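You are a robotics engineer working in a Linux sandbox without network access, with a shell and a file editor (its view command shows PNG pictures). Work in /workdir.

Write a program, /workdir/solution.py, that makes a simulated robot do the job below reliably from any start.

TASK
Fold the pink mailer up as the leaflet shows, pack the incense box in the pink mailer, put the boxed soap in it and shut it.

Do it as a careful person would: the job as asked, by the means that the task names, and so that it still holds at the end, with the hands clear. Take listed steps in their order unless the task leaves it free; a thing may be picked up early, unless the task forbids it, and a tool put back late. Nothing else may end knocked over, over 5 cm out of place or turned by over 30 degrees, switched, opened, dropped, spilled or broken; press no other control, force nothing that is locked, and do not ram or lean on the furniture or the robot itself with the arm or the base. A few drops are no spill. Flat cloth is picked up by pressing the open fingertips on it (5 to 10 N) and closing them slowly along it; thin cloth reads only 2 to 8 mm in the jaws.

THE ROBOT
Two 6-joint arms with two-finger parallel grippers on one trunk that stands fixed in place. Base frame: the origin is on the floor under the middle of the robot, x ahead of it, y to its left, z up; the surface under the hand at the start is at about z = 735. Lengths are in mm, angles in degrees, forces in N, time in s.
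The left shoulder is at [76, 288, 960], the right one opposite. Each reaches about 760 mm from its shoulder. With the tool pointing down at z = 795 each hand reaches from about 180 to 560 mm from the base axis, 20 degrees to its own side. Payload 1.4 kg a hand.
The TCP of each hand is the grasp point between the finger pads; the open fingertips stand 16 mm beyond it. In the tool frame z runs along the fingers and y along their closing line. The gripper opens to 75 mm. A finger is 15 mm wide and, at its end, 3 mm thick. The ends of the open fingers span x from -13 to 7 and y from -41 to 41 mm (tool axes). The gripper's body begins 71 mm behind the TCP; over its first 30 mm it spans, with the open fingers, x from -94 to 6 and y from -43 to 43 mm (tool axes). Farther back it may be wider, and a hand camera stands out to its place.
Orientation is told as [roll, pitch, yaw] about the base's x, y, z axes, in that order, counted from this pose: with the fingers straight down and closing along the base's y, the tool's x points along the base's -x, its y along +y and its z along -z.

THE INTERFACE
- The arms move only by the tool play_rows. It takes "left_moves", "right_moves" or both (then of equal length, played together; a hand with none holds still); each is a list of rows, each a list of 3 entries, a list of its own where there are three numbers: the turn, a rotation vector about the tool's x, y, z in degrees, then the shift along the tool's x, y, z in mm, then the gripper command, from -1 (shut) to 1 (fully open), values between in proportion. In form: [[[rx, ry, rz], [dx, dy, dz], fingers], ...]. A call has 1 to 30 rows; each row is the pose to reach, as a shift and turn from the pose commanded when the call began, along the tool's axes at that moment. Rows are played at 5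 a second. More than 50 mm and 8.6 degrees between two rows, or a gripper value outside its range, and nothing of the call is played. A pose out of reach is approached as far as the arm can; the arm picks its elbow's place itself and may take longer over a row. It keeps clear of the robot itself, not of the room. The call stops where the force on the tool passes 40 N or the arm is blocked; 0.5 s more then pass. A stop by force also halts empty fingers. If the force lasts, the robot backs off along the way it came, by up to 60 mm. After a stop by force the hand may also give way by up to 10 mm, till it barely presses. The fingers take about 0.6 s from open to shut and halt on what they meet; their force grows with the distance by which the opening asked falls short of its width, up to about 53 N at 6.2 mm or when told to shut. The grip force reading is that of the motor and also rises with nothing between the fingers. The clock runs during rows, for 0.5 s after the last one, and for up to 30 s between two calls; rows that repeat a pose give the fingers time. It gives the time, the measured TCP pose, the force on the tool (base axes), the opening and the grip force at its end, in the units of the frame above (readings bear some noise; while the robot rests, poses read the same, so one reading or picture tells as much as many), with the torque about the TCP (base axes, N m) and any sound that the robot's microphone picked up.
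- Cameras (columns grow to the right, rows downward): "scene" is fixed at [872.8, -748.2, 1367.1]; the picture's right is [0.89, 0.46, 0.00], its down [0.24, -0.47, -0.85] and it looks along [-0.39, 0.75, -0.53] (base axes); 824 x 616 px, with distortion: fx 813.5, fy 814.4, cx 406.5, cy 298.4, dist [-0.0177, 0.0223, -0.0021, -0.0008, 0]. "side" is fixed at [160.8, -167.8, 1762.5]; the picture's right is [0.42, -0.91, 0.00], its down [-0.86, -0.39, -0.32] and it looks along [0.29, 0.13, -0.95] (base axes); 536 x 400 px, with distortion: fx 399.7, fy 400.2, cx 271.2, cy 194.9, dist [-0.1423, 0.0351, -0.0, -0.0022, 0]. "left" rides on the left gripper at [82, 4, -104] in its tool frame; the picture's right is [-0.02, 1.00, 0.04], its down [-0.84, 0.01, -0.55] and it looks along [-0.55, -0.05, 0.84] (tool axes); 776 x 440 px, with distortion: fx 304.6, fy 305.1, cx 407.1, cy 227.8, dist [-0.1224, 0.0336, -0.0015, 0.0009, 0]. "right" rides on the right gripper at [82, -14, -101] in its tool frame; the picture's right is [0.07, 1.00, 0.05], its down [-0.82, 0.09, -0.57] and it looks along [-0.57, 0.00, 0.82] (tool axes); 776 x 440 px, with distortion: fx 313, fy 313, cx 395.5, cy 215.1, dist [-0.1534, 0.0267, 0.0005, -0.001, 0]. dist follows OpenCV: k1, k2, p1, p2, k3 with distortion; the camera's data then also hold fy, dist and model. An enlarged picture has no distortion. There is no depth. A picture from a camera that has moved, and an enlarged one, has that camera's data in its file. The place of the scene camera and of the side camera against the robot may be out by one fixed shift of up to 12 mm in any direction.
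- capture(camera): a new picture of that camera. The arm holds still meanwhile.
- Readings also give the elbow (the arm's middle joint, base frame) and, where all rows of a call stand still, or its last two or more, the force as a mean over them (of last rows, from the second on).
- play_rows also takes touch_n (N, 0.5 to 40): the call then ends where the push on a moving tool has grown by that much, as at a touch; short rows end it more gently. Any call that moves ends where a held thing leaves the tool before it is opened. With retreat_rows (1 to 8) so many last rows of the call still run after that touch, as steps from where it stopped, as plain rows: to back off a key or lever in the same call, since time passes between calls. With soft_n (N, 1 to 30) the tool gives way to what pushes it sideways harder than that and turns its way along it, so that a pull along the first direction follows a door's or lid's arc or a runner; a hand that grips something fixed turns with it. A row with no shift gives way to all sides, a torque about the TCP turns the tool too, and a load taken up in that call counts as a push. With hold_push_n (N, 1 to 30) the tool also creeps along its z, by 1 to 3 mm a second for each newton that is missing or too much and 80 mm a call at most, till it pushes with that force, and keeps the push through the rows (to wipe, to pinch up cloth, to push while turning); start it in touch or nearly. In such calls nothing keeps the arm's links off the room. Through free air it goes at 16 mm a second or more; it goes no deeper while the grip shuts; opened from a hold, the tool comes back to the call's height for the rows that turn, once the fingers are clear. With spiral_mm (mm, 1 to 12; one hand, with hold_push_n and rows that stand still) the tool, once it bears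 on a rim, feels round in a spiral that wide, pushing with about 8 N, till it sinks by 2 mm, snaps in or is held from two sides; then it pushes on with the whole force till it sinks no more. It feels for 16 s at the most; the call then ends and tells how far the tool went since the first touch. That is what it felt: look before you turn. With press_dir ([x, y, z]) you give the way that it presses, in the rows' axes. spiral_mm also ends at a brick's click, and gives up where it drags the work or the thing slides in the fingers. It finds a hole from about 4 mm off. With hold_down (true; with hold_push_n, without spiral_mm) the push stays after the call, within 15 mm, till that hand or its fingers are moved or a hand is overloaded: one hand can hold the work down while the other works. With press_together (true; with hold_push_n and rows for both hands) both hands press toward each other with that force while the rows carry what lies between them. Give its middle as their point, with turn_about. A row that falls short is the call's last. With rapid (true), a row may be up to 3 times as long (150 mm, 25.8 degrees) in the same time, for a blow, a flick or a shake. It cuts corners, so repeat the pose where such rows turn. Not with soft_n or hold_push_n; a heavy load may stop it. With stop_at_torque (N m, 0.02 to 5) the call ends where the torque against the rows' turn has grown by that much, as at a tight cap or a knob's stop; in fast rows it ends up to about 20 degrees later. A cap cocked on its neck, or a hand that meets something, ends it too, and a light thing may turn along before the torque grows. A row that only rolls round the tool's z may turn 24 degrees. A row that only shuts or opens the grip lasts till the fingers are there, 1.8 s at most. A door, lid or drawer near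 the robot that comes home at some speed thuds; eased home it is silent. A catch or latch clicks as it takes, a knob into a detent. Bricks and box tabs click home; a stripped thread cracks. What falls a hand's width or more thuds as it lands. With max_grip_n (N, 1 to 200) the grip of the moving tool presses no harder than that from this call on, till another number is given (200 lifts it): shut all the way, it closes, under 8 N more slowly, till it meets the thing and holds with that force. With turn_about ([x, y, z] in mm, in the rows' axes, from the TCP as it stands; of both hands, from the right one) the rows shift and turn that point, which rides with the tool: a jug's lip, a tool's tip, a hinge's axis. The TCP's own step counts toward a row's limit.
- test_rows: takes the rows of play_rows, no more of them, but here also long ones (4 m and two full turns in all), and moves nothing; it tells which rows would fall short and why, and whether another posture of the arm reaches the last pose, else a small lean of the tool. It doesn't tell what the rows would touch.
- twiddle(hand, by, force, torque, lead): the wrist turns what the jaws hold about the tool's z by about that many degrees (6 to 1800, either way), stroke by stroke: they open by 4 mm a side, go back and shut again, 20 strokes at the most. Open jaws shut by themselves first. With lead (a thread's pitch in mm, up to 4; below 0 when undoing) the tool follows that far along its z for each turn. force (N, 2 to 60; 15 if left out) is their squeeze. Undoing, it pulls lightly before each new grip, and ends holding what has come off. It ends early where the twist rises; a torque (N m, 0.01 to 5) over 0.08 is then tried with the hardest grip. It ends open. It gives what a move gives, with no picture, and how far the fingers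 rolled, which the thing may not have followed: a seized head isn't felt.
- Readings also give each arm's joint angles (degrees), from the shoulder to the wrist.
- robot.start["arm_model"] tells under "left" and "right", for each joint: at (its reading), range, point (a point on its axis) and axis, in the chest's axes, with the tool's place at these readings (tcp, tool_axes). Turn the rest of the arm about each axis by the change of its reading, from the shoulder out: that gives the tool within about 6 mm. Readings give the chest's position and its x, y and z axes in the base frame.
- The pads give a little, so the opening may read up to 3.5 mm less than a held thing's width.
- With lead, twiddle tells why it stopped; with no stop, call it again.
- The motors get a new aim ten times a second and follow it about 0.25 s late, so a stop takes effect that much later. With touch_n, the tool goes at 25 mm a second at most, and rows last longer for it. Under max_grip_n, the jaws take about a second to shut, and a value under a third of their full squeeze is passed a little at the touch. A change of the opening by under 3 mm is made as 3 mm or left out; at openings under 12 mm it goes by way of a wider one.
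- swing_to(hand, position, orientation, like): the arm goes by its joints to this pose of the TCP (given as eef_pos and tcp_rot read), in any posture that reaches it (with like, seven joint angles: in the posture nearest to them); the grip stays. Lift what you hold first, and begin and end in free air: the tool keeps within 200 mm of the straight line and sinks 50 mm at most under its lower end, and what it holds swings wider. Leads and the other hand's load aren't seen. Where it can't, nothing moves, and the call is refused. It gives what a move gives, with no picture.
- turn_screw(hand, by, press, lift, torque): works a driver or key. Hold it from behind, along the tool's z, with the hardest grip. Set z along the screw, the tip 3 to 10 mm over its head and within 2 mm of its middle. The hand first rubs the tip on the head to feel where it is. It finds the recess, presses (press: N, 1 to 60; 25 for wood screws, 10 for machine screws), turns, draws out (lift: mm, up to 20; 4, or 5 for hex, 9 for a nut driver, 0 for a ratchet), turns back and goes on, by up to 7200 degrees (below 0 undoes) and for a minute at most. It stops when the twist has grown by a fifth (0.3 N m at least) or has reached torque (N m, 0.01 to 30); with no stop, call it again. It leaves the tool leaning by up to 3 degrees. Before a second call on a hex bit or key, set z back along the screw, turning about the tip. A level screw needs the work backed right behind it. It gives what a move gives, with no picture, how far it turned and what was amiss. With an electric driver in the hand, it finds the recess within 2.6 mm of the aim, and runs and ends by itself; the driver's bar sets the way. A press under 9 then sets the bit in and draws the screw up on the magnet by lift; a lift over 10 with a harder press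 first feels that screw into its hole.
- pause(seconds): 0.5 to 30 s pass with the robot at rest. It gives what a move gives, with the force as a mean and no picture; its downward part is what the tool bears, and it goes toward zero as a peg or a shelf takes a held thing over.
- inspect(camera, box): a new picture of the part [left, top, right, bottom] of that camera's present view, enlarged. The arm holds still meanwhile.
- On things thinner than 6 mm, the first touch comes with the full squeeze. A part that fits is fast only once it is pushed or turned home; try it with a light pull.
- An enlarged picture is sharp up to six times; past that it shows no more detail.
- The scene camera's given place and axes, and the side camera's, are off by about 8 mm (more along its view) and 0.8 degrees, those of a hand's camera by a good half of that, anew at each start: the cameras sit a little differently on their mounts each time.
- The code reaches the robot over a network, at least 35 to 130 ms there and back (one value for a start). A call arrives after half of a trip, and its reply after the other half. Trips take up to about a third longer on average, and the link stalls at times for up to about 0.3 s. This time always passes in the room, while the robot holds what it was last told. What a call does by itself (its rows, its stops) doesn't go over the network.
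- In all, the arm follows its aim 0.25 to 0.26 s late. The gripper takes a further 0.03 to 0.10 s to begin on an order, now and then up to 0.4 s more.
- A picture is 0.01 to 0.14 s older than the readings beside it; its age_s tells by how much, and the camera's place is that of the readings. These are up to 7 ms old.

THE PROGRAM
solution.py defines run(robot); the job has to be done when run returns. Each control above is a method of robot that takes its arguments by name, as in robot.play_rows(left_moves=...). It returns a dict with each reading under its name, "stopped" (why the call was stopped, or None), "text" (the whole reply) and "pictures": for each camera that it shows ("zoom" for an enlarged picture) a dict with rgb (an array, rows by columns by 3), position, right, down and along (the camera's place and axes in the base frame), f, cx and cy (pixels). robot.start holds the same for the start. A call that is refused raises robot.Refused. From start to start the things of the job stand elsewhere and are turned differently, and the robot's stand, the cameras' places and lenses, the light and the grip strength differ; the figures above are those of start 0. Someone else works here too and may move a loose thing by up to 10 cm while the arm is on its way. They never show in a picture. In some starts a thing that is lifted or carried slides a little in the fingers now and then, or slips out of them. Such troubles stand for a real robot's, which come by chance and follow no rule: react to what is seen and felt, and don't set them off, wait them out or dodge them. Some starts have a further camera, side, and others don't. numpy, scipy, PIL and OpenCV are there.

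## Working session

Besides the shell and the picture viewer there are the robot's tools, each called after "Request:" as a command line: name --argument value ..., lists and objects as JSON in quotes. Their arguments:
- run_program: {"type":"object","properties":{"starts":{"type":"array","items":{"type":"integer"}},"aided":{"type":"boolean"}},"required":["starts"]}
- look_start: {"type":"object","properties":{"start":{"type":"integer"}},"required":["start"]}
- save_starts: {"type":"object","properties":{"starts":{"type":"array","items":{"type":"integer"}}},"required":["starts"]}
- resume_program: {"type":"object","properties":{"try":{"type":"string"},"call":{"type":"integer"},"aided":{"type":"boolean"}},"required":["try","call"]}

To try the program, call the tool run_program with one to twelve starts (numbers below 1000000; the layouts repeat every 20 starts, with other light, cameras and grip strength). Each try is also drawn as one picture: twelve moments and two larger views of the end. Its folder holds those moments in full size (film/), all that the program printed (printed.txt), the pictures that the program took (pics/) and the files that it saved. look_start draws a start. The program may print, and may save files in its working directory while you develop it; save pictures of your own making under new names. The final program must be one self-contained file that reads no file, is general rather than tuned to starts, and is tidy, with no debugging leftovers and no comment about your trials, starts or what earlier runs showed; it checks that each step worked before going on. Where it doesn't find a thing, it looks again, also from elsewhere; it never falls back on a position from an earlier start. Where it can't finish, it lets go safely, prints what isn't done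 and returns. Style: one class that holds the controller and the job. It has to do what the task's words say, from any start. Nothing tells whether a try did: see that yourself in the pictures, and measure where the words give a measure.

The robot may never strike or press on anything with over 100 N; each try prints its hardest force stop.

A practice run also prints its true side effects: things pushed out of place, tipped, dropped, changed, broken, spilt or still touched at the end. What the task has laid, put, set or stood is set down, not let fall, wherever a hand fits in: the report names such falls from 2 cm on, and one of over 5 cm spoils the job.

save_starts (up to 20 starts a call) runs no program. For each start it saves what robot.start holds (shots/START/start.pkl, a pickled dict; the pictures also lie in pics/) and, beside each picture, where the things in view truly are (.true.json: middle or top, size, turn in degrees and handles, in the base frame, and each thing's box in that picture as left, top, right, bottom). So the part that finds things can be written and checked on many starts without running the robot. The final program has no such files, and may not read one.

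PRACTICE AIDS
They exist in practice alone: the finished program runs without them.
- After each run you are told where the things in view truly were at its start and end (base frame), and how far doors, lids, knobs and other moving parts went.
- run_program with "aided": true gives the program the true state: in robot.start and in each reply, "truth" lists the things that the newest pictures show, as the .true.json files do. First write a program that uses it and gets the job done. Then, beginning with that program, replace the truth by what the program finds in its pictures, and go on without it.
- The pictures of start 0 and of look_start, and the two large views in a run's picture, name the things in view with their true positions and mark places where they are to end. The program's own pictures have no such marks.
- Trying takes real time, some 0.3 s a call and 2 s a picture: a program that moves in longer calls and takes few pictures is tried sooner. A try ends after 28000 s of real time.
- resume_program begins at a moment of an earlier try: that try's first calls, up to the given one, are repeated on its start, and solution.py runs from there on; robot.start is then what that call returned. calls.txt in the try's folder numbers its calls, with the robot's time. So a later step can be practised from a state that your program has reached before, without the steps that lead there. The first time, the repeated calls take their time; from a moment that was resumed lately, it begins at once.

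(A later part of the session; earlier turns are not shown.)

```bash
cd /workdir && cat dev/harness.py dev/e.py dev/ed.py dev/build.py dev/ed_util.py dev/dry.py dev/d.sh dev/lg.sh dev/show.py dev/lib.py
```

```text
import sys, pickle, base64, zlib, time, traceback
np.set_printoptions(precision=1, suppress=True, linewidth=220)
SHORT = {'front wall':'F','back wall':'B','lid':'lid','tuck flap':'tuck'}
for _s in ('left','right'):
    for _a,_b in (('front ear','fe'),('back ear','be'),('outer wall','o'),('wall top','t'),('inner wall','i'),('lid wing','w')): SHORT[_s+' '+_a]=_s[0].upper()+_b
TN={'front wall':'front','back wall':'back','lid':'lid','tuck flap':'tuck'}
for _s in HANDS:
    for _a,_b in (('front ear','front ear'),('back ear','back ear'),('outer wall','outer'),('wall top','top'),('inner wall','inner'),('lid wing','wing')): TN[_s+' '+_a]=_s+' '+_b
class Proxy:
    def __init__(s, robot, n=0):
        s._r=robot; s.n=n; s.last={}; s.start=robot.start; s.Refused=robot.Refused; s.truth={}; s.fresh=set(); s.log=open('log.txt','w'); s.eat(robot.start)
    def eat(s,r):
        s.fresh=set()
        for t in r.get('truth',[]) or []: s.truth[t['name']]=t; s.fresh.add(t['name'])
    def __getattr__(s,name):
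        f=getattr(s._r,name)
        def call(**kw):
            r=f(**kw); s.n+=1; s.eat(r)
            extra={k:v for k,v in r.items() if k not in('text','t','truth','pictures','taken','stops so far') and not k.startswith('stopped in') and not k.startswith(('left_','right_','chest','left joints allow','right joints allow')) and v is not None}
            if extra and name!='inspect': print('  !',s.n,name,str(extra)[:130],file=s.log,flush=True)
            return r
        return call
class Dev(Packer):
    snaps=True; nsnap=0
    def note(s,*a):
        print(*[round(float(v),2) if isinstance(v,(float,np.floating)) else v for v in a],file=s.robot.log,flush=True)
    def mark(s,name):
        d={k:v for k,v in s.__dict__.items() if k!='robot'}
        d['lenses']={k:dict(v,rgb=np.zeros_like(v['rgb'])) for k,v in s.lenses.items()}
        d['reading']={k:v for k,v in s.reading.items() if k!='pictures'}
        pickle.dump((s.robot.n,d,s.robot.truth),open(f'ck_{name}.pkl','wb')); s.note('== mark',name,'call',s.robot.n,'t',s.reading['t'])
    def true_state(s):
        T=s.robot.truth;m=T['pink mailer'];o=getattr(s,'off',(0,0))
        return dict({b:T['pink mailer '+a]['now'] for a,b in TN.items() if 'pink mailer '+a in T},x=m['centre'][0]+o[0],y=m['centre'][1]+o[1],yaw=m['yaw'],floor=m['tilt'])
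    def keep(s,kind,pics,**d):
        s.nsnap+=1
        d['pics']=[(dict(p,rgb=cv2.imencode('.jpg',p['rgb'],[1,95])[1]),c) for p,c in pics]
        d['hands']={h:(s.where(h),s.width(h)) for h in HANDS}
        pickle.dump(d,open('%s%03d.pkl'%(kind,s.nsnap),'wb'))
    def fit(s,views,state,spans,reach):
        r=fit_mailer(views,state,spans,reach);t=s.true_state() if s.robot.truth else r
        if 'floor' in spans and s.robot.truth: t['back']=t.get('back',0)-t['floor']
        s.keep('look',[(v.picture,v.camera) for v in views],state=state,spans=spans,reach=reach,true=t,fit=dict(r))
        s.note('look%d'%s.nsnap,*['%s %.0f(%+.0f)'%(k,r[k],wrapped(r[k]-t.get(k,np.nan))) for k in ('x','y','yaw',*spans)])
        return r
    def see_item(s,camera,name):
        p,c=s.capture(camera),s.camera_pose(camera);r=find_item(p,c,ITEMS[name]);t=s.robot.truth.get(name)
        t=t and np.r_[np.add(t['centre'][:2],s.off),t['yaw']]
        s.keep('item',[(p,c)],name=name,true=t)
        s.note('item%d'%s.nsnap,camera,name,None if r is None else np.r_[r[:2,3],heading(r)] if t is None else np.r_[r[:2,3]-t[:2],wrapped(heading(r)-t[2],180)])
        return r
    def calibrate(s):
        Packer.calibrate(s);s.off=(s.mailer-s.true_mailer())[:2,3] if s.robot.truth else np.zeros(2);s.note('off',s.off)
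    def need(s,name,low):
        if not hasattr(s,'dry'):
            s.capture('scene')
            if s.robot.truth['pink mailer '+name]['now']<low: s.snap('fail!'); raise RuntimeError(name)
    def true_mailer(s):
        m=s.robot.truth['pink mailer']; return on_table(m['centre'][0],m['centre'][1],m['yaw'])
    def tell(s,label=''):
        T=s.robot.truth; o=[]
        if 'pink mailer' in T:
            m=T['pink mailer']; x='%s y%d t%d'%([int(v) for v in m['centre']],m['yaw'],m['tilt'])+('' if 'pink mailer' in s.robot.fresh else '?')
            if x!=s.robot.last.get('m'): o.append(x); s.robot.last['m']=x
            for a,b in SHORT.items():
                n='pink mailer '+a
                if n in T and abs(T[n]['now']-(0 if label.endswith('!') else s.robot.last.get(b,0)))>=1:
                    o.append('%s:%.0f%s'%(b,T[n]['now'],'' if n in s.robot.fresh else '?')); s.robot.last[b]=T[n]['now']
        for h in HANDS:
            w=s.where(h)
            if (w[2,3]<185 or abs(w[1,3])<300) and np.abs(np.r_[w[:3,3],s.width(h)]-s.robot.last.get(h,0)).max()>1:
                s.robot.last[h]=np.r_[w[:3,3],s.width(h)]
                B=inverse(s.mailer); f=lambda v,p=0:','.join('%.*f'%(p,x) for x in v)
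                o.append('| %s %s e %s F %s w%.1f g%.0f'%(h[0].upper(),f(carry(B,w[:3,3]),1),f(B[:3,:3]@(w-s.arms[h].goal)[:3,3],1),f(B[:3,:3]@s.reading[h+'_force']),s.reading[h+'_grip_width'],s.reading[h+'_gripper_force']))
        s.note(label,*o)
    def snap(s,label,cams=('scene',),at=None,r=None):
        if s.snaps:
            pts=np.array([[u,v,z] for u in(-190,190) for v in(-110,170) for z in(0,150)]) if at is None else np.array(at)+r*np.r_[np.eye(3),-np.eye(3)]
            for c in cams:
                if c in HANDS: p=s.capture(c); pose=s.camera_pose(c)
                elif c in s.fixed: p,pose=s.zoom(c,carry(s.mailer,pts))
                else: continue
                s.nsnap+=1; n='s%03d_%s_%s'%(s.nsnap,label.replace(' ','_'),c)
                cv2.imwrite(n+'.png',p['rgb'][:,:,::-1])
                pickle.dump(dict(pic={k:v for k,v in p.items() if k!='rgb'},pose=pose,mailer=s.mailer,hands={h:(s.where(h),s.reading[h+'_grip_width']) for h in HANDS},truth={k:s.robot.truth[k] for k in s.robot.fresh}),open(n+'.pkl','wb'))
        s.tell(label)
def run(robot):
    t0=time.time()
    if STATE:
        n,d,tr=pickle.loads(zlib.decompress(base64.b64decode(STATE)))
        s=Dev.__new__(Dev); s.__dict__.update(d); s.robot=Proxy(robot,n); s.robot.truth={**tr,**s.robot.truth}; s.nsnap=0
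    else: s=Dev(Proxy(robot))
    for a in s.arms.values(): a.__dict__.setdefault('effort',np.zeros(6)); a.__dict__.setdefault('mount',np.zeros(3))
    try: experiment(s)
    except (RuntimeError,Unfinished) as e: s.note('FAILED',e)
    except Exception: s.note([(f.name,f.lineno) for f in traceback.extract_tb(sys.exc_info()[2])],repr(sys.exc_info()[1])); print('EXC')
    s.note('real time',int(time.time()-t0),'calls',s.robot.n)
def experiment(s):
    steps=[('cal',lambda:(s.find_blank(),s.park(*HANDS),s.anchor(),s.calibrate())),('aside',lambda:[s.set_aside(n) for n in ITEMS]),('front',s.fold_front),('crease',s.crease_front),('back',s.fold_back),('ears',s.fold_ears),('sides',s.fold_sides),('incense',s.pack_incense),('soap',s.pack_soap),('wings',s.fold_wings),('shut',s.shut_lid)]
    for n,f in steps[getattr(s,'step',0):]:
        f(); s.step=getattr(s,'step',0)+1; s.snap(n+'!'); s.mark(n)
def experiment(s):
    s.mailer=on_table(447,0,-72);s.fold_front();s.fold_back()
import sys,glob,pickle,base64,zlib
d='/workdir/dev/'
src=''.join(open(f).read() for f in sorted(glob.glob(d+'p[0-9]*.py')))+open(d+'harness.py').read()+open(d+sys.argv[1]).read()
st=''
if len(sys.argv)>2:
    f=glob.glob(f'/workdir/runs/{sys.argv[2]}*/ck_{sys.argv[3]}.pkl')[0];b=open(f,'rb').read();st=base64.b64encode(zlib.compress(b)).decode()
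    print('resume',f.split('/')[3],'call',pickle.loads(b)[0])
src+=f'\nSTATE={st!r}\n'
compile(src,'solution.py','exec');open('/workdir/solution.py','w').write(src)
import re
class F:
    def __init__(s,p): s.p='/workdir/dev/'+p;s.s=open(s.p).read()
    def sub(s,a,b,n=1):
        assert s.s.count(a)==n,(s.s.count(a),a);s.s=s.s.replace(a,b);open(s.p,'w').write(s.s)
    def func(s,name,new):
        m=re.search(r'    def %s\(self.*?(?=\n    def |\n    # ---|\Z)'%name,s.s,re.S);assert m,name
        s.s=s.s[:m.start()]+(new.strip('\n')+'\n'+s.s[m.end():] if new else s.s[m.end()+1:]);open(s.p,'w').write(s.s)
C,J,V,G=F('p3_ctrl.py'),F('p4_job.py'),F('p2_vision.py'),F('p1_geom.py')
import sys,os,inspect as insp
os.chdir('/tmp');src=open('/workdir/solution.py').read();exec(compile(src,'/workdir/solution.py','exec'));exec(open('/workdir/dev/shapes.py').read())
n,d,tr=pickle.loads(zlib.decompress(base64.b64decode(STATE)))
LIM=float(sys.argv[1]) if len(sys.argv)>1 else 22
CL=float(sys.argv[2]) if len(sys.argv)>2 else 10
def _pc(p):
    g=np.stack(np.meshgrid(np.arange(-228,228,4.),np.arange(-122,294,4.)),-1).reshape(-1,2);o=p.outline[:,:2].astype(np.float32)
    g=g[np.all((g>=o.min(0))&(g<=o.max(0)),1)];g=[q for q in g if cv2.pointPolygonTest(o,tuple(q),False)>=0]
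    for a,b in zip(o,np.roll(o,1,0)): g+=list(np.linspace(a,b,int(np.linalg.norm(a-b)/3)+2))
    return np.c_[np.array(g),np.full(len(g),1.5)]
PC={k:_pc(p) for k,p in PANELS.items()};PN=np.concatenate([[k]*len(v) for k,v in PC.items()])
class Dry(Dev):
    dry=True;rows=0;calls=0
    def note(s,*a):pass
    def tell(s,*a):pass
    def mark(s,*a):pass
    def snap(s,*a,**k):pass
    def settle(s,*a,**k):pass
    def capture(s,*a,**k):pass
    def width(s,h):return max(2.6,s.arms[h].opening+(10 if 50<s.arms[h].opening<57 else 0)-(11 if insp.stack()[1].function=="take_front" else 0))
    def look(s,*a,**k): pass
    def fork_front(s,h):
        Packer.fork_front(s,h);s.folds['front']=7 if s.folds['front']<3 else 30
    def lag(s,h): return np.zeros(3)
    def on_panel(s,hand,name,folds,*a,**k):
        r=Packer.on_panel(s,hand,name,folds,*a,**k);r.folds={(f if f in PANELS else hand+' '+f):v for f,v in folds.items()};r.touch=name;return r
    def command_for(s,h,pt):
        r=Packer.command_for(s,h,pt);a=s.arms[h]
        s.tr[h].append((a.aim,a.angles,a.opening,difference(pt.pose,s.true_chain(h,a.angles)[0])));return r
    def read_angles(s,h): return s.arms[h].angles
    def move(s,speed=30.,grip=None,**ways):
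        ways={h:w if isinstance(w,list) else [w] for h,w in ways.items()};s.W={};s.calls+=1;K=max(map(len,ways.values()))
        s.f1=dict(s.folds,**s.held)
        for k in range(K):
            leg={h:w[min(k,len(w)-1)] for h,w in ways.items()};s.f0=s.f1;s.held={};s.k='%d/%d'%(k,K);s.touch=getattr(s,'lt','#');s.lt='#'
            for p in leg.values():
                if hasattr(p,'folds'): s.held=p.folds;s.touch=s.lt=p.touch
            s.f1=dict(s.folds,**s.held);Packer.move(s,speed,**leg)
        o=['%s %.0f %s'%(k,*v) for k,v in s.W.items()]
        if o:
            fr=[f for f in insp.stack()[1:] if f.function!='go' and 'solution' in f.filename]
            print('<'.join('%s:%d'%(f.function,f.lineno) for f in fr[:2]),'::',' | '.join(o))
        return True
    def worst(s,k,v,lim,t):
        if v<lim and v<s.W.get(k,(1e9,))[0]: s.W[k]=(v,t+' @'+s.k)
    def play(s,cmds,*a,**kw):
        N=max(map(len,s.tr.values()));s.rows+=N
        for i in range(N):
            T={h:s.tr[h][i] if s.tr[h] else (s.arms[h].aim,s.arms[h].angles,s.arms[h].opening,np.zeros(6)) for h in HANDS}
            for k in (0,1):
                c=clearance(s,{h:T[h][k] for h in HANDS},{h:T[h][2] for h in HANDS});s.worst('shelf',c[2],48,'');s.worst('arms',c[0],LIM,c[1])
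            t=(i+1)/N;f={k:s.f0.get(k,0)*(1-t)+t*v for k,v in s.f1.items()}
            C=np.concatenate([carry(s.mailer@panel_pose(k,f),v) for k,v in PC.items()]);up=C[:,2]>6
            for h in HANDS:
                s.worst('ik '+h,-np.linalg.norm(T[h][3]),-3,str(T[h][1].round()))
                A=arm_cloud(s,h,T[h][1],T[h][2],True);near=np.char.startswith(NAMES,'f')&(NAMES!='fore')&(np.concatenate(list(CLOUDS.values()))[:,2]>-32)
                s.worst('table '+h,A[~near,2].min(),CL,NAMES[~near][A[~near,2].argmin()])
                for m,c in ((~near,up),(near,up&~np.char.endswith(PN,s.touch))):
                    if c.any():
                        dd,j=cKDTree(C[c],balanced_tree=False).query(A[m],distance_upper_bound=CL);k=dd.argmin()
                        if dd[k]<CL: s.worst(h[0].upper()+'~'+PN[c][j[k]],dd[k],CL,NAMES[m][k])
        s.tr={h:[] for h in HANDS}
        return True
if os.path.exists('/workdir/dev/dry_extra.py'): exec(open('/workdir/dev/dry_extra.py').read())
s=Dry.__new__(Dry);s.folds={};s.held={};s.__dict__.update(d);s.robot=SimpleNamespace(truth=tr,fresh=set(tr),n=0,pause=lambda **k:s.reading);s.tr={h:[] for h in HANDS}
for a in s.arms.values(): a.__dict__.setdefault('effort',np.zeros(6));a.__dict__.setdefault('mount',np.zeros(3))
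s.folds={**dict.fromkeys(PANELS,0.),**s.folds};s.__dict__.setdefault('places',{})
experiment(s);print('dry: rows',s.rows,'calls',s.calls)
python3 dev/dry.py $1 $2| sed -E 's/[LR]~(front|(left|right) (front|back) ear) [0-9]+ f. @[0-9/]+( \| )?//g' | grep -v ':: $' | cut -c1-230
# lg.sh run from to [exclude-regex] [width]
for d in /workdir/runs/$1*; do echo "#### ${d##*/}"; sed -n "/$2/,/${3:-^real time}/p" $d/log.txt | grep -Ev "${4:-^xxx}" | sed -E "s/ w0.0 g[0-9]+//g; s/\{'stopped': 'stopped in //; s/; the commanded pose.*//; s/^([a-z]+! [^|]*).*/\1/" | cut -c1-${5:-150}; done
# show.py [run-prefix] [cols] [width] [filter]: prints log of newest run and tiles its snaps into /tmp/a.jpg
import sys,glob,cv2,numpy as np,os,re
a=sys.argv[1:]+[None]*4
run=sorted(glob.glob('/workdir/runs/'+(a[0] if a[0] and a[0]!='-' else '')+'*'))[-1];cols=int(a[1] or 3);w=int(a[2] or 520);h=w*3//4
print(run)
if not a[3] and os.path.exists(run+'/log.txt'): print(open(run+'/log.txt').read()[-7000:])
ims=[]
cv2.imwrite('/tmp/a.jpg',np.zeros((8,8,3),np.uint8))
for f in sorted(glob.glob(run+'/s[0-9]*.png')):
    if a[3] and not re.search(a[3],os.path.basename(f)): continue
    im=cv2.imread(f)
    if im.shape[1]/im.shape[0]>1.5: m=(im.shape[1]-im.shape[0]*4//3)//2;im=im[:,m:-m]
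    im=cv2.resize(im,(w,h),interpolation=cv2.INTER_AREA);im=(255*np.clip(im/np.percentile(im,99.5),0,1)**.75).astype(np.uint8)
    cv2.putText(im,os.path.basename(f)[1:-4],(4,16),0,.5,(0,255,255),1,cv2.LINE_AA);ims.append(im)
if ims:
    cols=min(cols,len(ims))
    while len(ims)%cols: ims.append(ims[0]*0)
    cv2.imwrite('/tmp/a.jpg',np.vstack([np.hstack(ims[i:i+cols]) for i in range(0,len(ims),cols)]))
import glob,pickle
exec(''.join(open(f).read() for f in sorted(glob.glob('/workdir/dev/p[0-9]*.py'))));exec(open('/workdir/dev/shapes.py').read())
np.set_printoptions(precision=1,suppress=True,linewidth=200)
def load(run,name):
    n,d,tr=pickle.load(open(glob.glob(f'/workdir/runs/{run}*/ck_{name}.pkl')[0],'rb'));s=Packer.__new__(Packer);s.__dict__.update(d);s.note=print;return s
def _pc(p):
    g=np.stack(np.meshgrid(np.arange(-228,228,4.),np.arange(-122,294,4.)),-1).reshape(-1,2);o=p.outline[:,:2].astype(np.float32)
    g=g[np.all((g>=o.min(0))&(g<=o.max(0)),1)];g=[q for q in g if cv2.pointPolygonTest(o,tuple(q),False)>=0]
    for a,b in zip(o,np.roll(o,1,0)): g+=list(np.linspace(a,b,int(np.linalg.norm(a-b)/3)+2))
    return np.c_[np.array(g),np.full(len(g),1.5)]
PC={k:_pc(p) for k,p in PANELS.items()}
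def check(s,folds,lim=25,**pts):
    qs={h:s.arms[h].angles for h in HANDS};ws={h:s.arms[h].opening for h in HANDS};o=[]
    for h,p in pts.items():
        qs[h]=s.angles_for(h,p.pose,qs[h])[0];ws[h]=p.opening;m=np.linalg.norm(difference(p.pose,s.true_chain(h,qs[h])[0]))
        o.append('%s q%s%s'%(h[0].upper(),qs[h].round().astype(int),' MISS %.0f'%m if m>1 else ''))
        A=arm_cloud(s,h,qs[h],ws[h],True);T=cKDTree(A)
        if A[:,2].min()<lim:o.append('table %.0f %s'%(A[:,2].min(),NAMES[A[:,2].argmin()]))
        for k,v in PC.items():
            d,j=T.query(carry(s.mailer@panel_pose(k,folds),v),distance_upper_bound=lim);i=d.argmin()
            if d[i]<lim:o.append('%s %.0f %s'%(k,d[i],NAMES[j[i]]))
    c=clearance(s,qs,ws)
    if len(pts)>1 and c[0]<45:o.append('ARMS %.0f %s'%c[:2])
    if c[2]<55:o.append('SHELF %.0f'%c[2])
    return ' | '.join(o)
TN={'front wall':'front','back wall':'back','lid':'lid','tuck flap':'tuck'}
for _s in HANDS:
    for _a,_b in (('front ear','front ear'),('back ear','back ear'),('outer wall','outer'),('wall top','top'),('inner wall','inner'),('lid wing','wing')): TN[_s+' '+_a]=_s+' '+_b
def snapload(f):
    d=pickle.load(open(f,'rb'));d['pic']['rgb']=cv2.imread(f[:-3]+'png')[:,:,::-1];return d
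def true_state(T,off=(0,0,0)):
    m=T['pink mailer'];return dict({b:T['pink mailer '+a]['now'] for a,b in TN.items() if 'pink mailer '+a in T},x=m['centre'][0]+off[0],y=m['centre'][1]+off[1],yaw=m['yaw']+off[2])
def overlay(v,st):
    im=v.picture['rgb'][:,:,::-1].copy();P,T,N=visible_edges(v,panel_poses(st));sc=edge_scores(v,v.sharp,P,T)
    for p,c in zip(project(v.picture,v.camera,P),sc):
        if abs(p).max()<3000: cv2.circle(im,tuple(int(round(x)) for x in p),1,(0,255,0) if c>.3 else (255,0,0),-1)
    return im
def tile(ims,cols,f='/tmp/a.jpg',k=1):
    ims=list(ims)
    while len(ims)%cols: ims.append(ims[0]*0)
    cv2.imwrite(f,cv2.resize(np.vstack([np.hstack(ims[i:i+cols]) for i in range(0,len(ims),cols)]),None,fx=k,fy=k,interpolation=cv2.INTER_AREA))
def lookload(f):
    d=pickle.load(open(f,'rb'));d['views']=[new_view(dict(p,rgb=cv2.imdecode(p['rgb'],1)),c) for p,c in d['pics']];return d
def quality(v,st,names=None):
    P,T,N=visible_edges(v,panel_poses(st));k=in_view(v.picture,project(v.picture,v.camera,P))
    if names: k&=np.isin(N,names)
    return edge_scores(v,v.sharp,P,T)[k].sum()/max(1,k.sum())
```

```bash
cd /workdir && sed -n '/== mark soap/,$p' runs/065_start22/log.txt | cut -c1-190; echo ------; sed -n '/== mark soap/,$p' runs/065_start14/log.txt | cut -c1-190
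```

```text
== mark soap call 653 t 898.8
look54 x 418(-1) y -1(+0) yaw -90(-0) lid 0(+1)
pinched | L -160.3,-60.0,169.7 e -0.4,0.4,-0.3 F 0,-1,-0 w0.0 g39 | R 29.1,-58.2,8.8 e -0.9,0.8,-0.2 F 0,-1,2 w2.4 g23
over [428, -16, 730] y-95 t0 lid:7 tuck:-1 Lw:47 | L -69.3,62.7,126.1 e -20.0,23.9,5.7 F -5,-0,1 w0.0 g39 | R 33.2,-56.7,8.7 e 3.2,2.3,-0.3 F 3,-1,5 w2.7 g24
look56 x 410(-1) y 2(-1) yaw -89(+0) lid 4(-4) left wing 25(+0)
over [420, -9, 730] y-91 t0 B:91? lid:-4 Lw:140 | L -49.2,43.5,121.3 e -2.4,4.9,2.5 F -2,-1,-1 w0.0 g39 | R 31.3,-55.0,8.7 e 0.4,-3.1,-0.3 F 1,-0,1 w2.4 g23
look58 x 415(-1) y -3(+0) yaw -91(+0) lid -1(+3) left wing 82(+1)
look59 x 417(+1) y -3(-0) yaw -90(+1) lid 0(+2)
pinched [420, -8, 730] y-91 t0 B:89 lid:-2? Lw:81 | L -29.9,-60.2,8.4 e 0.1,-1.2,-0.6 F -0,-0,1 w2.4 g23 | R 159.6,-63.6,170.3 e 0.2,-0.8,0.3 F 1,-0,-1 w0.0 g43
over [426, 3, 730] y-86 t0 lid:8 Rw:48 | L -34.4,-58.8,8.5 e -4.4,0.2,-0.5 F -4,-2,4 w2.7 g23 | R 67.0,63.2,123.8 e 17.6,24.5,3.4 F 5,0,2 w0.0 g43
look61 x 408(-1) y -5(+1) yaw -92(+1) lid 4(-4) right wing 26(+0)
over [419, -5, 730] y-90 t0 B:91? lid:-4 Rw:138 | L -32.0,-54.3,8.3 e -1.7,-3.6,-0.7 F -1,0,1 w2.4 g22 | R 48.5,43.3,122.0 e 1.7,4.6,3.2 F 2,-2,-0 w0.0 g43
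look63 x 415(+0) y -0(-0) yaw -90(-0) lid -0(+3) right wing 81(+1)
wings! F:90 B:89 lid:-1 tuck:-1? Lfe:90 Lbe:90 Lo:90 Lt:89 Li:90 Lw:81 Rfe:90? Rbe:90? Ro:90? Rt:84 Ri:95 Rw:80 | L -28.7,-65.2,80.9 e 1.3,-1.6,-1.1 F 0,-0,-2 w28.8 g0 | R 163.4,-72.4,170.8 
== mark wings call 750 t 1049.8
pinched [420, -6, 730] y-91 t0 | L -31.0,-58.9,9.5 e -1.0,0.1,0.5 F 1,0,-1 w2.4 g27
look65 x 424(+0) y 1(+0) yaw -71(+0) lid 0(+1)
== mark turned call 776 t 1077.3
pinched [427, -4, 731] y-73 t0 lid:1 tuck:-0 | L -3.5,68.5,37.3 e -0.5,1.5,-0.7 F 0,1,0 w0.0 g44 | R 48.6,55.9,199.8 e 0.6,-3.1,-4.7 F 0,-1,-0 w2.4 g35
twisted [430, -4, 731] y-71 t0 tuck:88 | R 48.0,42.0,178.7 e 0.0,2.1,-1.8 F 1,-1,3 w2.4 g36
look66 x 425(-1) y 1(-0) yaw -71(-0) lid 2(+1) tuck 47(+0)
(np.float64(2.4), np.float64(46.6)) [429, -4, 730] y-71 t0 tuck:46 | L -167.0,-47.4,170.3 e -0.9,1.4,0.3 F -0,-1,-0 w0.0 g44 | R 4.5,30.9,210.1 e 0.5,3.7,2.2 F -0,3,0 w0.0 g44
(15, np.float64(51.6), 1.3) B:91 lid:11 tuck:59 | R 4.2,-1.1,195.2 e 0.2,4.0,0.6 F -0,3,1 w0.0 g44
(24, np.float64(64.6), 2.3) lid:19 tuck:73 | R 4.7,-21.2,175.7 e 0.7,5.5,1.3 F -2,2,2 w0.0 g44
(37, np.float64(68.6), 2.3) [430, -4, 730] y-71 t0 lid:24 tuck:81 | R 3.4,-32.2,161.8 e -0.6,16.7,12.3 F -1,1,2 w0.0 g43
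(50, np.float64(70.6), 2.3) lid:7 tuck:51 | R 6.8,-58.9,120.3 e 2.8,5.9,-1.4 F 1,-0,0 w0.0 g44
over [460, -68, 730] y-91 t0 B:90 lid:8 Lw:108 | L 3.9,42.3,95.0 e 3.9,3.0,14.4 F -1,1,4 w70.5 g0
t85 [456, -72, 730] y-91 t0 | L 6.1,33.8,94.7 e 6.1,-5.5,14.1 F -2,-1,4 w70.5 g0 | R 8.4,-49.7,113.3 e 4.4,9.8,-0.1 F -1,-1,-1 w0.0 g44
t100 | R 5.8,-33.8,112.7 e 1.8,18.2,6.4 F 0,2,-1 w0.0 g44
settled Lw:106 | L 5.3,36.9,92.8 e 5.3,-2.4,12.2 F 1,3,10 w70.2 g0 | R 4.1,-52.2,106.5 e 0.1,-0.2,0.2 F -0,2,-0 w0.0 g44
l53 Lw:105 | L 4.3,35.3,90.8 e 4.3,-2.9,11.3 F 1,-0,12 w69.9 g0 | R 5.6,-43.6,98.7 e 1.6,3.1,2.0 F -0,1,-0 w0.0 g44
l60 lid:7 | L 4.3,32.6,88.0 e 4.3,-3.3,11.4 F -0,-1,12 w69.9 g0 | R 4.7,-48.5,83.7 e 0.7,1.4,0.0 F -1,1,-0 w0.0 g43
l67 Lt:90 | L 4.1,29.7,85.1 e 4.1,-4.2,11.6 F 1,-2,12 w69.9 g0 | R 4.2,-51.2,70.0 e 0.2,0.1,-0.2 F -0,-0,0 w0.0 g44
look70 x 427(-25) y -11(+55) yaw -65(+26) lid 76(+68) tuck 120(+70)
look71 x 453(+0) y -65(+1) yaw -91(+0) lid 93(+85) tuck 83(+32)
look72 x 452(-28) y -68(+80) yaw -96(-1) lid 92(+85)
look73 x 481(+0) y -147(+0) yaw -95(+0) lid 91(+84)
shut! [484, -153, 730] y-95 t0 F:90 B:91? lid:7 tuck:51 Lfe:90 Lbe:90? Lo:90? Lt:95 Li:85? Lw:81 Rfe:90 Rbe:90 Ro:90 Rt:84 Ri:95 Rw:79 | L -267.7,-153.2,160.9 e -1.5,-10.0,-9.1 F 1,1,-0 w0.0
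== mark shut call 842 t 1184.7
real time 2043 calls 842
------
== mark soap call 677 t 917.5
look61 x 418(-0) y 2(-0) yaw -90(+0) lid -0(+0)
pinched [425, 4, 745] y-91 t0 | L -160.2,-61.3,170.1 e -0.4,-1.3,0.1 F 1,1,1 w0.0 g46 | R 30.0,-58.5,8.9 e -0.0,0.5,-0.1 F 1,-1,-1 w2.5 g21
over [431, -7, 745] y-95 t0 lid:7 Lw:48 | L -68.1,65.1,127.2 e -18.8,25.9,6.6 F -5,2,-0 w0.0 g45 | R 33.7,-57.1,9.2 e 3.7,1.9,0.2 F 3,-1,5 w2.9 g23
look63 x 410(-0) y 4(-1) yaw -89(+0) lid 3(-4) left wing 26(+1)
over [421, 2, 745] y-91 t0 B:91? lid:-4 tuck:-1 Lw:146 | L -48.0,44.1,122.6 e -1.2,4.8,3.5 F -2,-2,1 w0.0 g46 | R 31.2,-56.2,8.9 e 1.1,-4.0,-0.1 F 0,0,1 w2.5 g20
look65 x 414(-0) y 1(-1) yaw -90(-0) lid 0(+4) left wing 84(-0)
look66 x 414(+0) y 1(-1) yaw -90(+0) lid -1(+0)
pinched [422, 3, 745] y-90 t0 B:89 lid:-1? Lw:84 | L -29.6,-58.7,10.5 e 0.4,0.3,1.5 F -0,0,1 w2.5 g20 | R 159.6,-60.3,172.2 e -0.1,1.0,2.2 F 1,-0,-0 w0.0 g46
over [427, 13, 745] y-86 t0 lid:8 Rw:48 | L -33.3,-56.9,10.5 e -3.3,2.1,1.5 F -2,-2,3 w2.7 g21 | R 64.7,65.1,126.7 e 15.4,25.2,5.9 F 6,-0,2 w0.0 g46
look68 x 407(-1) y -1(-0) yaw -92(+0) lid 5(-2) right wing 26(+0)
over [419, 5, 745] y-89 t0 B:91? lid:-4 Rw:144 | L -31.4,-55.5,10.2 e -1.0,-2.6,1.2 F -1,-0,0 w2.5 g20 | R 47.4,44.1,119.3 e 0.7,6.4,0.8 F 2,-3,0 w0.0 g46
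look70 x 412(+0) y 4(-0) yaw -90(+0) lid 0(+4) right wing 82(-0)
wings! [419, 5, 745] y-90 t0 F:90 B:89 lid:-1 tuck:-1? Lfe:90 Lbe:90 Lo:90 Lt:88 Li:92 Lw:84 Rfe:90 Rbe:90? Ro:90? Rt:82 Ri:98? Rw:83 | L -30.7,-62.1,83.6 e -0.7,1.5,1.6 F 0,1,-1 w29.2 g0 | 
== mark wings call 773 t 1063.4
pinched | L -31.0,-59.6,8.8 e -1.0,-0.6,-0.2 F 0,0,-0 w2.3 g25
look72 x 424(+1) y 0(-1) yaw -71(+0) lid 0(+1)
== mark turned call 799 t 1090.2
pinched [429, 3, 745] y-73 t0 lid:-0 tuck:2 | L -2.3,66.4,35.3 e 0.7,-0.6,-2.7 F 0,1,-0 w0.0 g46 | R 48.8,60.3,200.9 e 0.8,1.3,-3.6 F -0,-1,-0 w2.1 g38
twisted [430, 1, 745] y-71 t0 tuck:87 | R 49.0,39.7,179.2 e 1.0,-0.1,-1.3 F 0,-2,1 w2.1 g38
look73 x 424(+1) y -0(-0) yaw -71(+0) lid 4(+3) tuck 44(-3)
(np.float64(4.0), np.float64(44.0)) lid:2 tuck:48 | L -166.3,-48.2,169.3 e 0.6,-0.9,-0.7 F 1,1,-0 w0.0 g46 | R 2.8,27.0,209.3 e -1.2,2.4,1.1 F -0,1,0 w0.0 g46
(15, np.float64(49.0), 1.3) B:91 lid:10 tuck:60 | R 4.2,-3.4,196.0 e 0.2,0.8,-0.1 F -1,2,2 w0.0 g45
(24, np.float64(62.0), 2.3) lid:18 tuck:72 | R 4.8,-23.7,176.9 e 0.8,2.9,0.8 F -0,1,3 w0.0 g46
(37, np.float64(66.0), 2.3) lid:30 tuck:77 Lw:86 Rw:85 | R 4.6,-43.0,154.6 e 0.6,6.2,3.4 F -1,1,2 w0.0 g46
(50, np.float64(68.0), 2.3) lid:44 tuck:79 Lw:88 Rw:88 | R 5.1,-60.8,126.4 e 1.1,4.7,3.0 F -1,-0,3 w0.0 g46
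over [431, 2, 745] y-71 t0 lid:46 tuck:75 | L 0.5,41.6,84.4 e 0.5,2.3,3.8 F 1,1,1 w71.6 g0
t85 [432, 2, 745] y-71 t0 lid:49 tuck:88 | L 0.4,41.0,83.2 e 0.4,1.8,2.6 F 1,4,0 w71.6 g0 | R 6.1,-57.8,112.5 e 2.1,1.7,-0.9 F 1,-3,2 w0.0 g45
t100 tuck:103 | R 5.8,-48.9,107.8 e 1.8,3.2,1.5 F 1,-6,2 w0.0 g46
settled | L -0.1,40.6,81.7 e -0.1,1.3,1.1 F -0,0,0 w71.6 g1 | R 4.4,-49.8,107.1 e 0.4,2.2,0.7 F 0,-2,2 w0.0 g46
l53 lid:52 tuck:111 | L 0.1,39.2,80.9 e 0.1,1.0,1.4 F 1,4,0 w71.6 g1 | R 3.6,-47.0,96.2 e -0.4,-0.3,-0.6 F -0,-3,1 w0.0 g46
l60 [431, 2, 745] y-70 t0 lid:60 tuck:110 | L 0.2,36.6,76.7 e 0.2,0.7,0.1 F 2,6,1 w68.9 g1 | R 3.6,-51.5,83.0 e -0.4,-1.7,-0.7 F 1,-2,-1 w0.0 g46
l67 lid:66 | L 0.2,33.8,74.1 e 0.2,-0.1,0.6 F 1,3,2 w68.9 g1 | R 3.6,-51.9,70.8 e -0.4,-0.6,0.5 F 2,-3,0 w0.0 g46
look77 x 420(-1) y -0(-0) yaw -70(+0) lid 80(+2) tuck 99(-1)
look78 x 416(-1) y -2(-1) yaw -69(+0) lid 93(+2)
shut! [424, 0, 745] y-69 t0 F:89? B:91? lid:91? tuck:88? Lfe:90 Lbe:90 Lo:90 Lt:88 Li:92 Lw:89 Rfe:90 Rbe:90 Ro:90 Rt:82 Ri:98 Rw:89 | L -169.5,-34.6,170.8 e -2.8,1.1,0.8 F 2,0,0 w0.0 g41 | 
== mark shut call 856 t 1179.0
real time 1997 calls 856
```

```bash
cd /workdir && sed -n '/== mark front/,$p' runs/065_start13/log.txt | cut -c1-190;  sed -n '/== mark front/,$p' runs/065_start27/log.txt | cut -c1-190; sed -n '/== mark front/,/== mark soap/p' runs/065_start22/log.txt | cut -c1-150; nproc; free -g
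```

```text
== mark front call 199 t 245.8
  ! 211 play_rows {'stopped': 'stopped in row 4 (left hand): the held thing left the tool; the commanded pose is now the measured one'}
pinched [373, -6, 727] y-90 t0 F:87 | L -23.3,-51.0,29.6 e 6.7,8.0,7.6 F -1,-2,1 w2.6 g20 | R 160.7,-50.9,169.7 e -0.7,-0.6,-0.3 F 0,-0,1 w0.0 g43
FAILED the front wall could not be pinched
real time 357 calls 216
== mark front call 222 t 285.3
pinched [376, -4, 734] y-90 t0 F:87 B:0 | L -22.1,-46.5,31.4 e 7.9,12.5,9.4 F 0,-1,2 w2.6 g19
FAILED the front wall could not be pinched
real time 376 calls 235
== mark front call 181 t 224.0
  ! 190 play_rows {'stopped': 'stopped in row 3 (left hand): the held thing left the tool; the commanded pose is now the measured one'}
  ! 191 swing_to {'stopped': 'stopped (left hand): the held thing left the tool; the commanded pose is now the measured one', 'stopped (left hand)'
  ! 196 play_rows {'stopped': 'stopped in row 2 (left hand): the held thing left the tool; the commanded pose is now the measured one'}
pinched [379, -13, 730] y-91 t0 F:87 | L -22.3,-47.0,28.8 e 7.7,12.0,6.8 F -0,-1,2 w2.4 g27 | R 155.6,-49.3,164.0 e -4.7,-3.4,-6.0 F 1,1,-0 w0.0 g43
creased [371, -11, 730] y-92 t0 F:138 Lfe:-3 Rfe:-3 | L -24.8,-32.1,18.8 e 5.2,10.9,4.7 F -0,-2,4 w2.4 g28
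look15 x 364(-0) y -7(-0) yaw -91(+1) front 80(+1)
crease! [368, -12, 730] y-92 t0 F:80 Lfe:-1 Rfe:-1 | L -164.6,-54.7,170.3 e 1.1,0.7,0.3 F 0,1,0 w0.0 g44 | R 150.4,-54.8,165.8 e -3.9,-1.6,-4.2 F 0,1,
== mark crease call 215 t 270.5
pinched [369, -12, 731] y-91 t0 F:90 | L -29.3,-58.5,9.5 e 0.7,0.5,0.5 F -0,-1,1 w2.7 g16 | R 228.4,-30.6,117.9 e -5.6,-0.9,-7.1 F 0,-1,1 w0.0 g43
tipped [364, -17, 786] y-97 t15 F:60 | L -33.2,-62.5,66.9 e -3.2,-3.5,-4.1 F 1,-0,-0 w2.7 g16 | R 148.6,256.0,17.8 e -0.0,0.2,-0.2 F 0,1,0 w0.0 g43
under [365, -16, 790] y-96 t13 F:63 | R 59.2,253.7,13.3 e 0.6,-2.2,-4.7 F -1,0,0 w0.0 g43
resting [370, -12, 736] y-91 t5 F:79 B:2 lid:1 | L -30.2,-72.9,81.7 e -0.2,-0.2,-0.3 F 1,-0,0 w47.4 g0 | R 58.8,257.2,21.7 e 0.2,1.3,3.7 F -1,0,0 w0.0
held [371, -12, 730] y-91 t0 B:6 lid:5 | L -40.8,-2.5,2.1 e -0.8,-2.5,2.1 F 0,-0,21 w0.0 g43 | R 59.4,257.3,19.3 e 0.8,1.5,1.3 F -0,1,-1 w0.0 g43
a23 B:17 lid:11 | R 63.3,240.2,67.2 e 5.4,-1.7,-10.4 F 0,5,-2 w0.0 g43
a37 [372, -11, 730] y-90 t0 B:35 | R 62.5,209.4,115.8 e 5.7,-3.2,-10.7 F 1,-3,-2 w0.0 g42
a51 [373, -10, 730] y-89 t0 B:51 | L -42.0,-1.5,2.3 e -2.0,-1.5,2.3 F -0,-2,21 w0.0 g44 | R 63.0,173.0,149.2 e 7.5,-2.2,-12.4 F 3,2,0 w0.0 g43
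a65 B:67 | R 61.0,128.6,176.7 e 7.4,-1.5,-9.0 F 2,3,0 w0.0 g42
a80 B:83 lid:10 | R 53.2,76.6,194.7 e 1.9,-3.7,-2.8 F 0,4,0 w0.0 g43
a53 [373, -10, 734] y-89 t2 B:60 lid:3 Lo:2 | L -153.1,-14.9,-0.4 e -3.1,0.1,-0.4 F -1,-1,25 w0.0 g44 | R 53.7,162.8,161.7 e -1.5,-6.9,-3.6 F -1,6,-1 
a74 B:80 lid:6 Lbe:-2 | R 51.6,95.0,190.5 e -0.6,-4.6,-4.0 F 0,3,-1 w0.0 g43
a95 [373, -10, 730] y-89 t0 B:101 lid:7 Lo:-0 | R 48.9,22.5,193.3 e 0.1,-3.2,-2.4 F 0,-0,-1 w0.0 g43
a116 B:121 | R 47.5,-46.0,169.4 e 1.6,-4.3,-1.3 F -1,3,1 w0.0 g42
a137 B:136 lid:12 tuck:1 | R 45.3,-94.2,122.2 e 2.3,1.5,-1.0 F -1,2,0 w0.0 g43
look20 x 369(-0) y -6(-2) yaw -89(+0) back 76(+0) front 80(+1) lid 1(-0)
back! F:79? B:76? lid:1? tuck:1? Lfe:-1 Lbe:-1 Rfe:-1 Rbe:-1 | L -161.1,-54.7,170.2 e 0.4,-1.5,0.2 F 0,0,-0 w0.0 g44 | R 159.2,-67.7,170.3 e 0.9,-2.6,
== mark back call 278 t 375.8
pinched [375, -10, 731] y-89 t0 F:90 B:74 | L -245.9,-30.0,125.2 e 1.0,-0.2,0.2 F -1,0,-0 w0.0 g44 | R 29.6,-57.9,9.5 e -0.4,1.1,0.5 F -0,-1,0 w2.4 g2
look22 x 419(-0) y 3(+1) yaw -90(+0) back 70(-1)
over [423, -3, 730] y-90 t0 B:64 lid:0 Lbe:146 | L -56.7,44.8,35.1 e 0.0,4.6,1.1 F -1,-3,2 w0.0 g44 | R 32.6,-59.4,8.7 e -0.4,1.6,0.7 F -1,1,2 w2.4 g2
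look24 x 420(+0) y 3(+1) yaw -90(+0) back 63(-1) left back ear 86(+2)
over [429, -6, 731] y-91 t0 F:88 Lfe:159 Lbe:84 | L -57.2,-36.6,26.3 e -0.5,-3.6,-2.2 F -1,1,0 w0.0 g45 | R 33.8,-55.9,9.2 e 0.8,5.7,1.2 F 1,0,1 w2.4 
look26 x 425(-1) y 0(+1) yaw -91(+0) front 88(-0) left front ear 93(+1)
look27 x 425(-0) y -1(-0) yaw -90(+0) front 80(-0) back 64(-1)
== mark left call 337 t 467.0
pushed [429, -6, 730] y-91 t0 F:80 B:88 Lfe:92 Rw:2 | L -93.9,3.6,5.6 e -2.4,-5.4,-0.4 F -0,-2,9 w21.9 g0 | R 116.8,72.2,121.8 e 0.8,0.3,-0.4 F -0,-0,
clamped [427, -5, 730] y-92 t0 B:90 Lbe:91 | L -90.7,6.5,4.7 e -0.7,-2.5,-1.3 F -1,-3,12 w2.7 g9
pinched [428, -5, 731] y-91 t0 F:88 | R 29.8,-60.5,8.0 e -0.2,-1.5,-0.9 F 1,0,1 w2.4 g24
look29 x 425(+0) y -1(-1) yaw -91(-0) front 87(-1) back 90(+0) lid 0(-0)
== mark square call 372 t 517.9
over [428, -5, 730] y-92 t0 Rbe:154 Rw:-0 | R 57.4,36.5,30.1 e 0.6,3.6,1.6 F 0,-2,0 w0.0 g43
look31 x 424(-1) y -1(-1) yaw -92(+0) back 90(+0) right back ear 92(+2)
over Rfe:157 Rbe:90 | R 55.5,-38.2,28.5 e -1.3,-4.0,-1.2 F -0,0,0 w0.0 g44
look33 x 424(-0) y -1(-0) yaw -91(+1) front 88(-0) right front ear 93(+2)
ears! [428, -6, 730] y-92 t0 F:88 B:90 tuck:1? Lfe:91 Lbe:91 Rfe:91 Rbe:90 | R 159.7,-64.5,170.2 e -0.6,-0.9,0.2 F -0,2,-0 w0.0 g44
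== mark ears call 398 t 567.7
straight lid:-6 | R 55.3,64.1,161.5 e 0.3,-0.6,-0.9 F 0,-4,0 w0.0 g44
look35 x 424(-0) y -1(-0) yaw -91(+1) back 90(-0) lid 0(+1)
tilted [430, -4, 741] y-92 t7 lid:-1 Lo:6 | L -91.4,10.4,8.5 e -0.3,1.4,-0.8 F 1,1,-2 w2.4 g27 | R 245.6,-19.5,7.0 e 0.6,0.5,0.4 F -1,-1,0 w0.0 g44
down [429, -4, 730] y-92 t0 Lo:1 Ro:6 Rt:3 Ri:2 | L -91.5,7.9,5.3 e -1.6,-1.1,-1.7 F -2,-2,8 w2.4 g26 | R 212.6,-19.8,2.4 e 1.2,0.2,1.1 F -0,-1,0 w0.0
(18, 9, 8) [429, -4, 730] y-93 t0 Ro:18 Rt:10 Ri:9 | R 199.5,-18.7,46.6 e -0.5,1.3,0.6 F 2,2,-1 w0.0 g44
(40, 6, 6) [429, -4, 730] y-92 t0 Ro:38 Rt:9 Ri:8 | R 174.9,-14.1,80.3 e -0.5,-2.3,-1.5 F 1,0,1 w0.0 g44
(65, 6, 6) Ro:65 Rt:7 Ri:7 | R 133.2,6.2,107.2 e -0.6,-2.4,-1.7 F 0,1,0 w0.0 g44
(89, 7, 7) Ro:90 | R 84.2,25.1,115.3 e -0.7,0.1,-0.5 F 0,-0,0 w0.0 g44
(91, 20, 16) Rt:27 Ri:14 | R 86.1,26.8,88.5 e -2.0,1.8,1.1 F 2,0,2 w64.5 g0
(91, 46, 15) Rt:52 | R 74.5,24.8,74.1 e -1.2,-0.2,-0.2 F 1,1,2 w64.5 g0
d0 Rt:92 Ri:11 | R 76.1,18.0,46.2 e 5.6,-7.0,-11.4 F 1,-1,2 w64.5 g0
d15 Rt:99 Ri:15 | R 73.6,18.9,40.5 e 4.0,-6.1,-8.6 F -0,-1,3 w57.6 g0
d35 Ri:27 | R 72.1,20.1,33.5 e -0.0,-4.9,-4.5 F 0,-1,3 w48.9 g0
d55 Ri:47 | R 77.7,22.2,27.2 e 0.2,-2.8,-3.7 F 1,-1,3 w35.1 g0
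low Rfe:90 Ri:53 | R 75.9,27.0,17.5 e -2.1,2.0,1.5 F -1,1,1 w38.4 g0
squeezed [428, -4, 730] y-93 t0 Rt:73 Ri:107 | R 88.8,25.4,18.4 e -1.2,0.4,0.4 F -1,0,-0 w8.7 g29
  ! 433 play_rows {'heard': 'click, click'}
eased Rt:82 Ri:98
opened Ri:97 | R 91.5,24.4,18.0 e 2.5,-0.6,0.0 F -1,0,0 w29.7 g0
look36 x 424(-1) y 2(+1) yaw -93(+0)
== mark one call 448 t 641.2
tilted [427, -6, 741] y-94 t7 Lbe:84? Rt:84 | L -245.7,-20.5,7.5 e -0.8,-0.5,0.9 F 1,1,-0 w0.0 g44 | R 92.2,10.5,10.7 e 1.1,1.5,1.4 F -0,-1,1 w8.7 g28
down [426, -6, 730] y-93 t0 Lo:6 Lt:3 Li:3 | L -211.7,-21.0,2.4 e -0.3,-1.0,1.2 F -1,-0,-2 w0.0 g44 | R 92.1,9.0,8.7 e 2.2,0.0,1.7 F 2,-2,10 w8.7 g28
(18, 9, 8) Lo:19 Lt:9 Li:8 | L -200.5,-19.8,46.3 e -0.6,0.2,0.3 F -1,1,-2 w0.0 g44
(40, 6, 6) Lo:39 | L -176.0,-13.7,81.1 e -0.6,-1.8,-0.7 F -1,3,-2 w0.0 g44
(65, 6, 6) Lbe:88 Lo:65 Lt:7 Li:6 | L -134.3,7.3,108.8 e -0.5,-1.3,-0.1 F -2,1,-2 w0.0 g44
(89, 7, 7) Lbe:90 Lo:90 | L -85.1,26.5,116.7 e -0.2,1.5,0.8 F -1,-1,1 w0.0 g43
(91, 20, 16) Lt:26 Li:14 | L -89.1,28.3,88.2 e -1.0,3.3,0.8 F -2,1,-1 w63.9 g0
(91, 46, 15) Lt:51 | L -77.9,26.3,74.1 e -2.1,1.3,-0.1 F -1,-1,3 w66.9 g0
d0 Lt:90 Li:11 | L -77.0,18.0,47.8 e -6.5,-7.0,-9.8 F -0,-1,2 w63.9 g0
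d15 Lo:89 Lt:98 Li:15 | L -75.3,19.1,41.0 e -5.7,-5.9,-8.1 F -1,-2,3 w57.9 g1
d35 Li:28 | L -74.9,21.2,33.9 e -2.7,-3.8,-4.1 F 1,-0,4 w49.2 g0
d55 Li:44 | L -76.9,21.5,29.4 e 0.6,-3.5,-1.5 F 1,-1,2 w37.8 g0
low Lfe:90 Li:54 | L -75.8,27.6,17.6 e 2.2,2.6,1.6 F -0,-1,2 w36.9 g0
squeezed Lt:69 Li:109 | L -88.0,26.5,18.6 e 2.0,1.5,0.6 F -1,-1,6 w10.5 g18
eased Lt:71 | L -88.8,27.8,19.2 e -0.8,2.8,4.2 F -2,-1,2 w8.7 g38
  ! 477 play_rows {'heard': 'click, click'}
eased Lt:89 Li:92 | L -88.8,23.6,12.4 e -0.8,-1.4,-2.6 F 0,-0,13 w8.7 g36
opened Li:90 | L -86.4,27.9,17.1 e 2.6,2.9,-0.9 F 0,-0,1 w29.7 g0
look37 x 420(-2) y -0(+0) yaw -93(+0) lid 0(+1)
sides! F:89? B:90? lid:-1? tuck:1? Lfe:90 Lbe:90 Lo:90 Lt:89 Li:90 Rfe:90 Rbe:90 Ro:90 Rt:84 Ri:96 | L -162.4,-69.8,163.3 e -1.3,-7.4,-6.7 F -1,3,0 w0
== mark sides call 493 t 702.2
pinched [427, -5, 731] y-93 t0 | L -29.1,-56.2,11.6 e 0.9,2.8,2.6 F 0,-1,0 w2.4 g25
look39 x 418(-1) y 1(-0) yaw -50(+0) lid 0(+1)
item40 left incense box [-2.2 -1.   0.5]
gripped [422, -4, 730] y-50 t0 | L -341.1,253.2,7.0 e -0.5,-1.1,-0.0 F 1,1,0 w35.1 g11
down | L -6.3,3.4,11.5 e -0.3,-0.6,2.5 F -0,1,1 w35.1 g12
pushed [424, -3, 730] y-50 t0 | L -7.3,18.1,10.4 e -1.3,2.1,-0.6 F 1,-0,0 w0.0 g39
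item43 left incense box [ 3.8 -2.2  0. ]
look44 x 420(-1) y 3(+0) yaw -50(+0) lid 0(+1)
incense! F:90? B:90? tuck:1 Lfe:90 Lbe:90 Lo:90 Lt:89 Li:90 Rfe:90? Rbe:90? Ro:90 Rt:84 Ri:96 | L -169.6,-26.7,170.6 e -0.5,1.0,0.6 F 1,-0,-0 w0.0 g39
== mark incense call 559 t 784.7
pinched [424, -3, 731] y-50 t0 | R 29.5,-59.1,10.2 e -0.5,-0.1,1.2 F -1,-1,-1 w2.4 g25
look46 x 418(-1) y 1(+0) yaw -130(+0) lid 0(+1)
item47 right boxed soap [ 2.5  1.6 -0.3]
gripped [422, -5, 730] y-130 t0 | R 345.7,247.2,5.8 e 1.2,-1.2,-1.2 F -0,1,-0 w45.9 g12
down | R 6.8,-12.2,9.2 e 0.8,-0.2,0.2 F 1,0,1 w45.9 g12
item49 right boxed soap [1.5 2.3 0.3]
item50 right incense box [3.5 1.8 0.8]
look51 x 417(-0) y 2(-0) yaw -129(+1) lid 1(+2)
pinched [423, -4, 730] y-130 t0 | R 27.4,-57.9,9.2 e -2.6,1.1,0.2 F -1,1,1 w2.4 g23
look52 x 418(-1) y -1(+0) yaw -90(-0) lid 0(+1)
soap! [423, -6, 730] y-90 t0 F:90? B:90? tuck:1? Lfe:90 Lbe:90 Lo:90 Lt:89 Li:90 Rfe:90 Rbe:90 Ro:90 Rt:84 Ri:95 | L -160.4,-65.8,168.7 e -0.2,-1.3,-1
== mark soap call 653 t 898.8
2
               total        used        free      shared  buff/cache   available
Mem:               3           0           3           0           0           3
Swap:              0           0           0
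```

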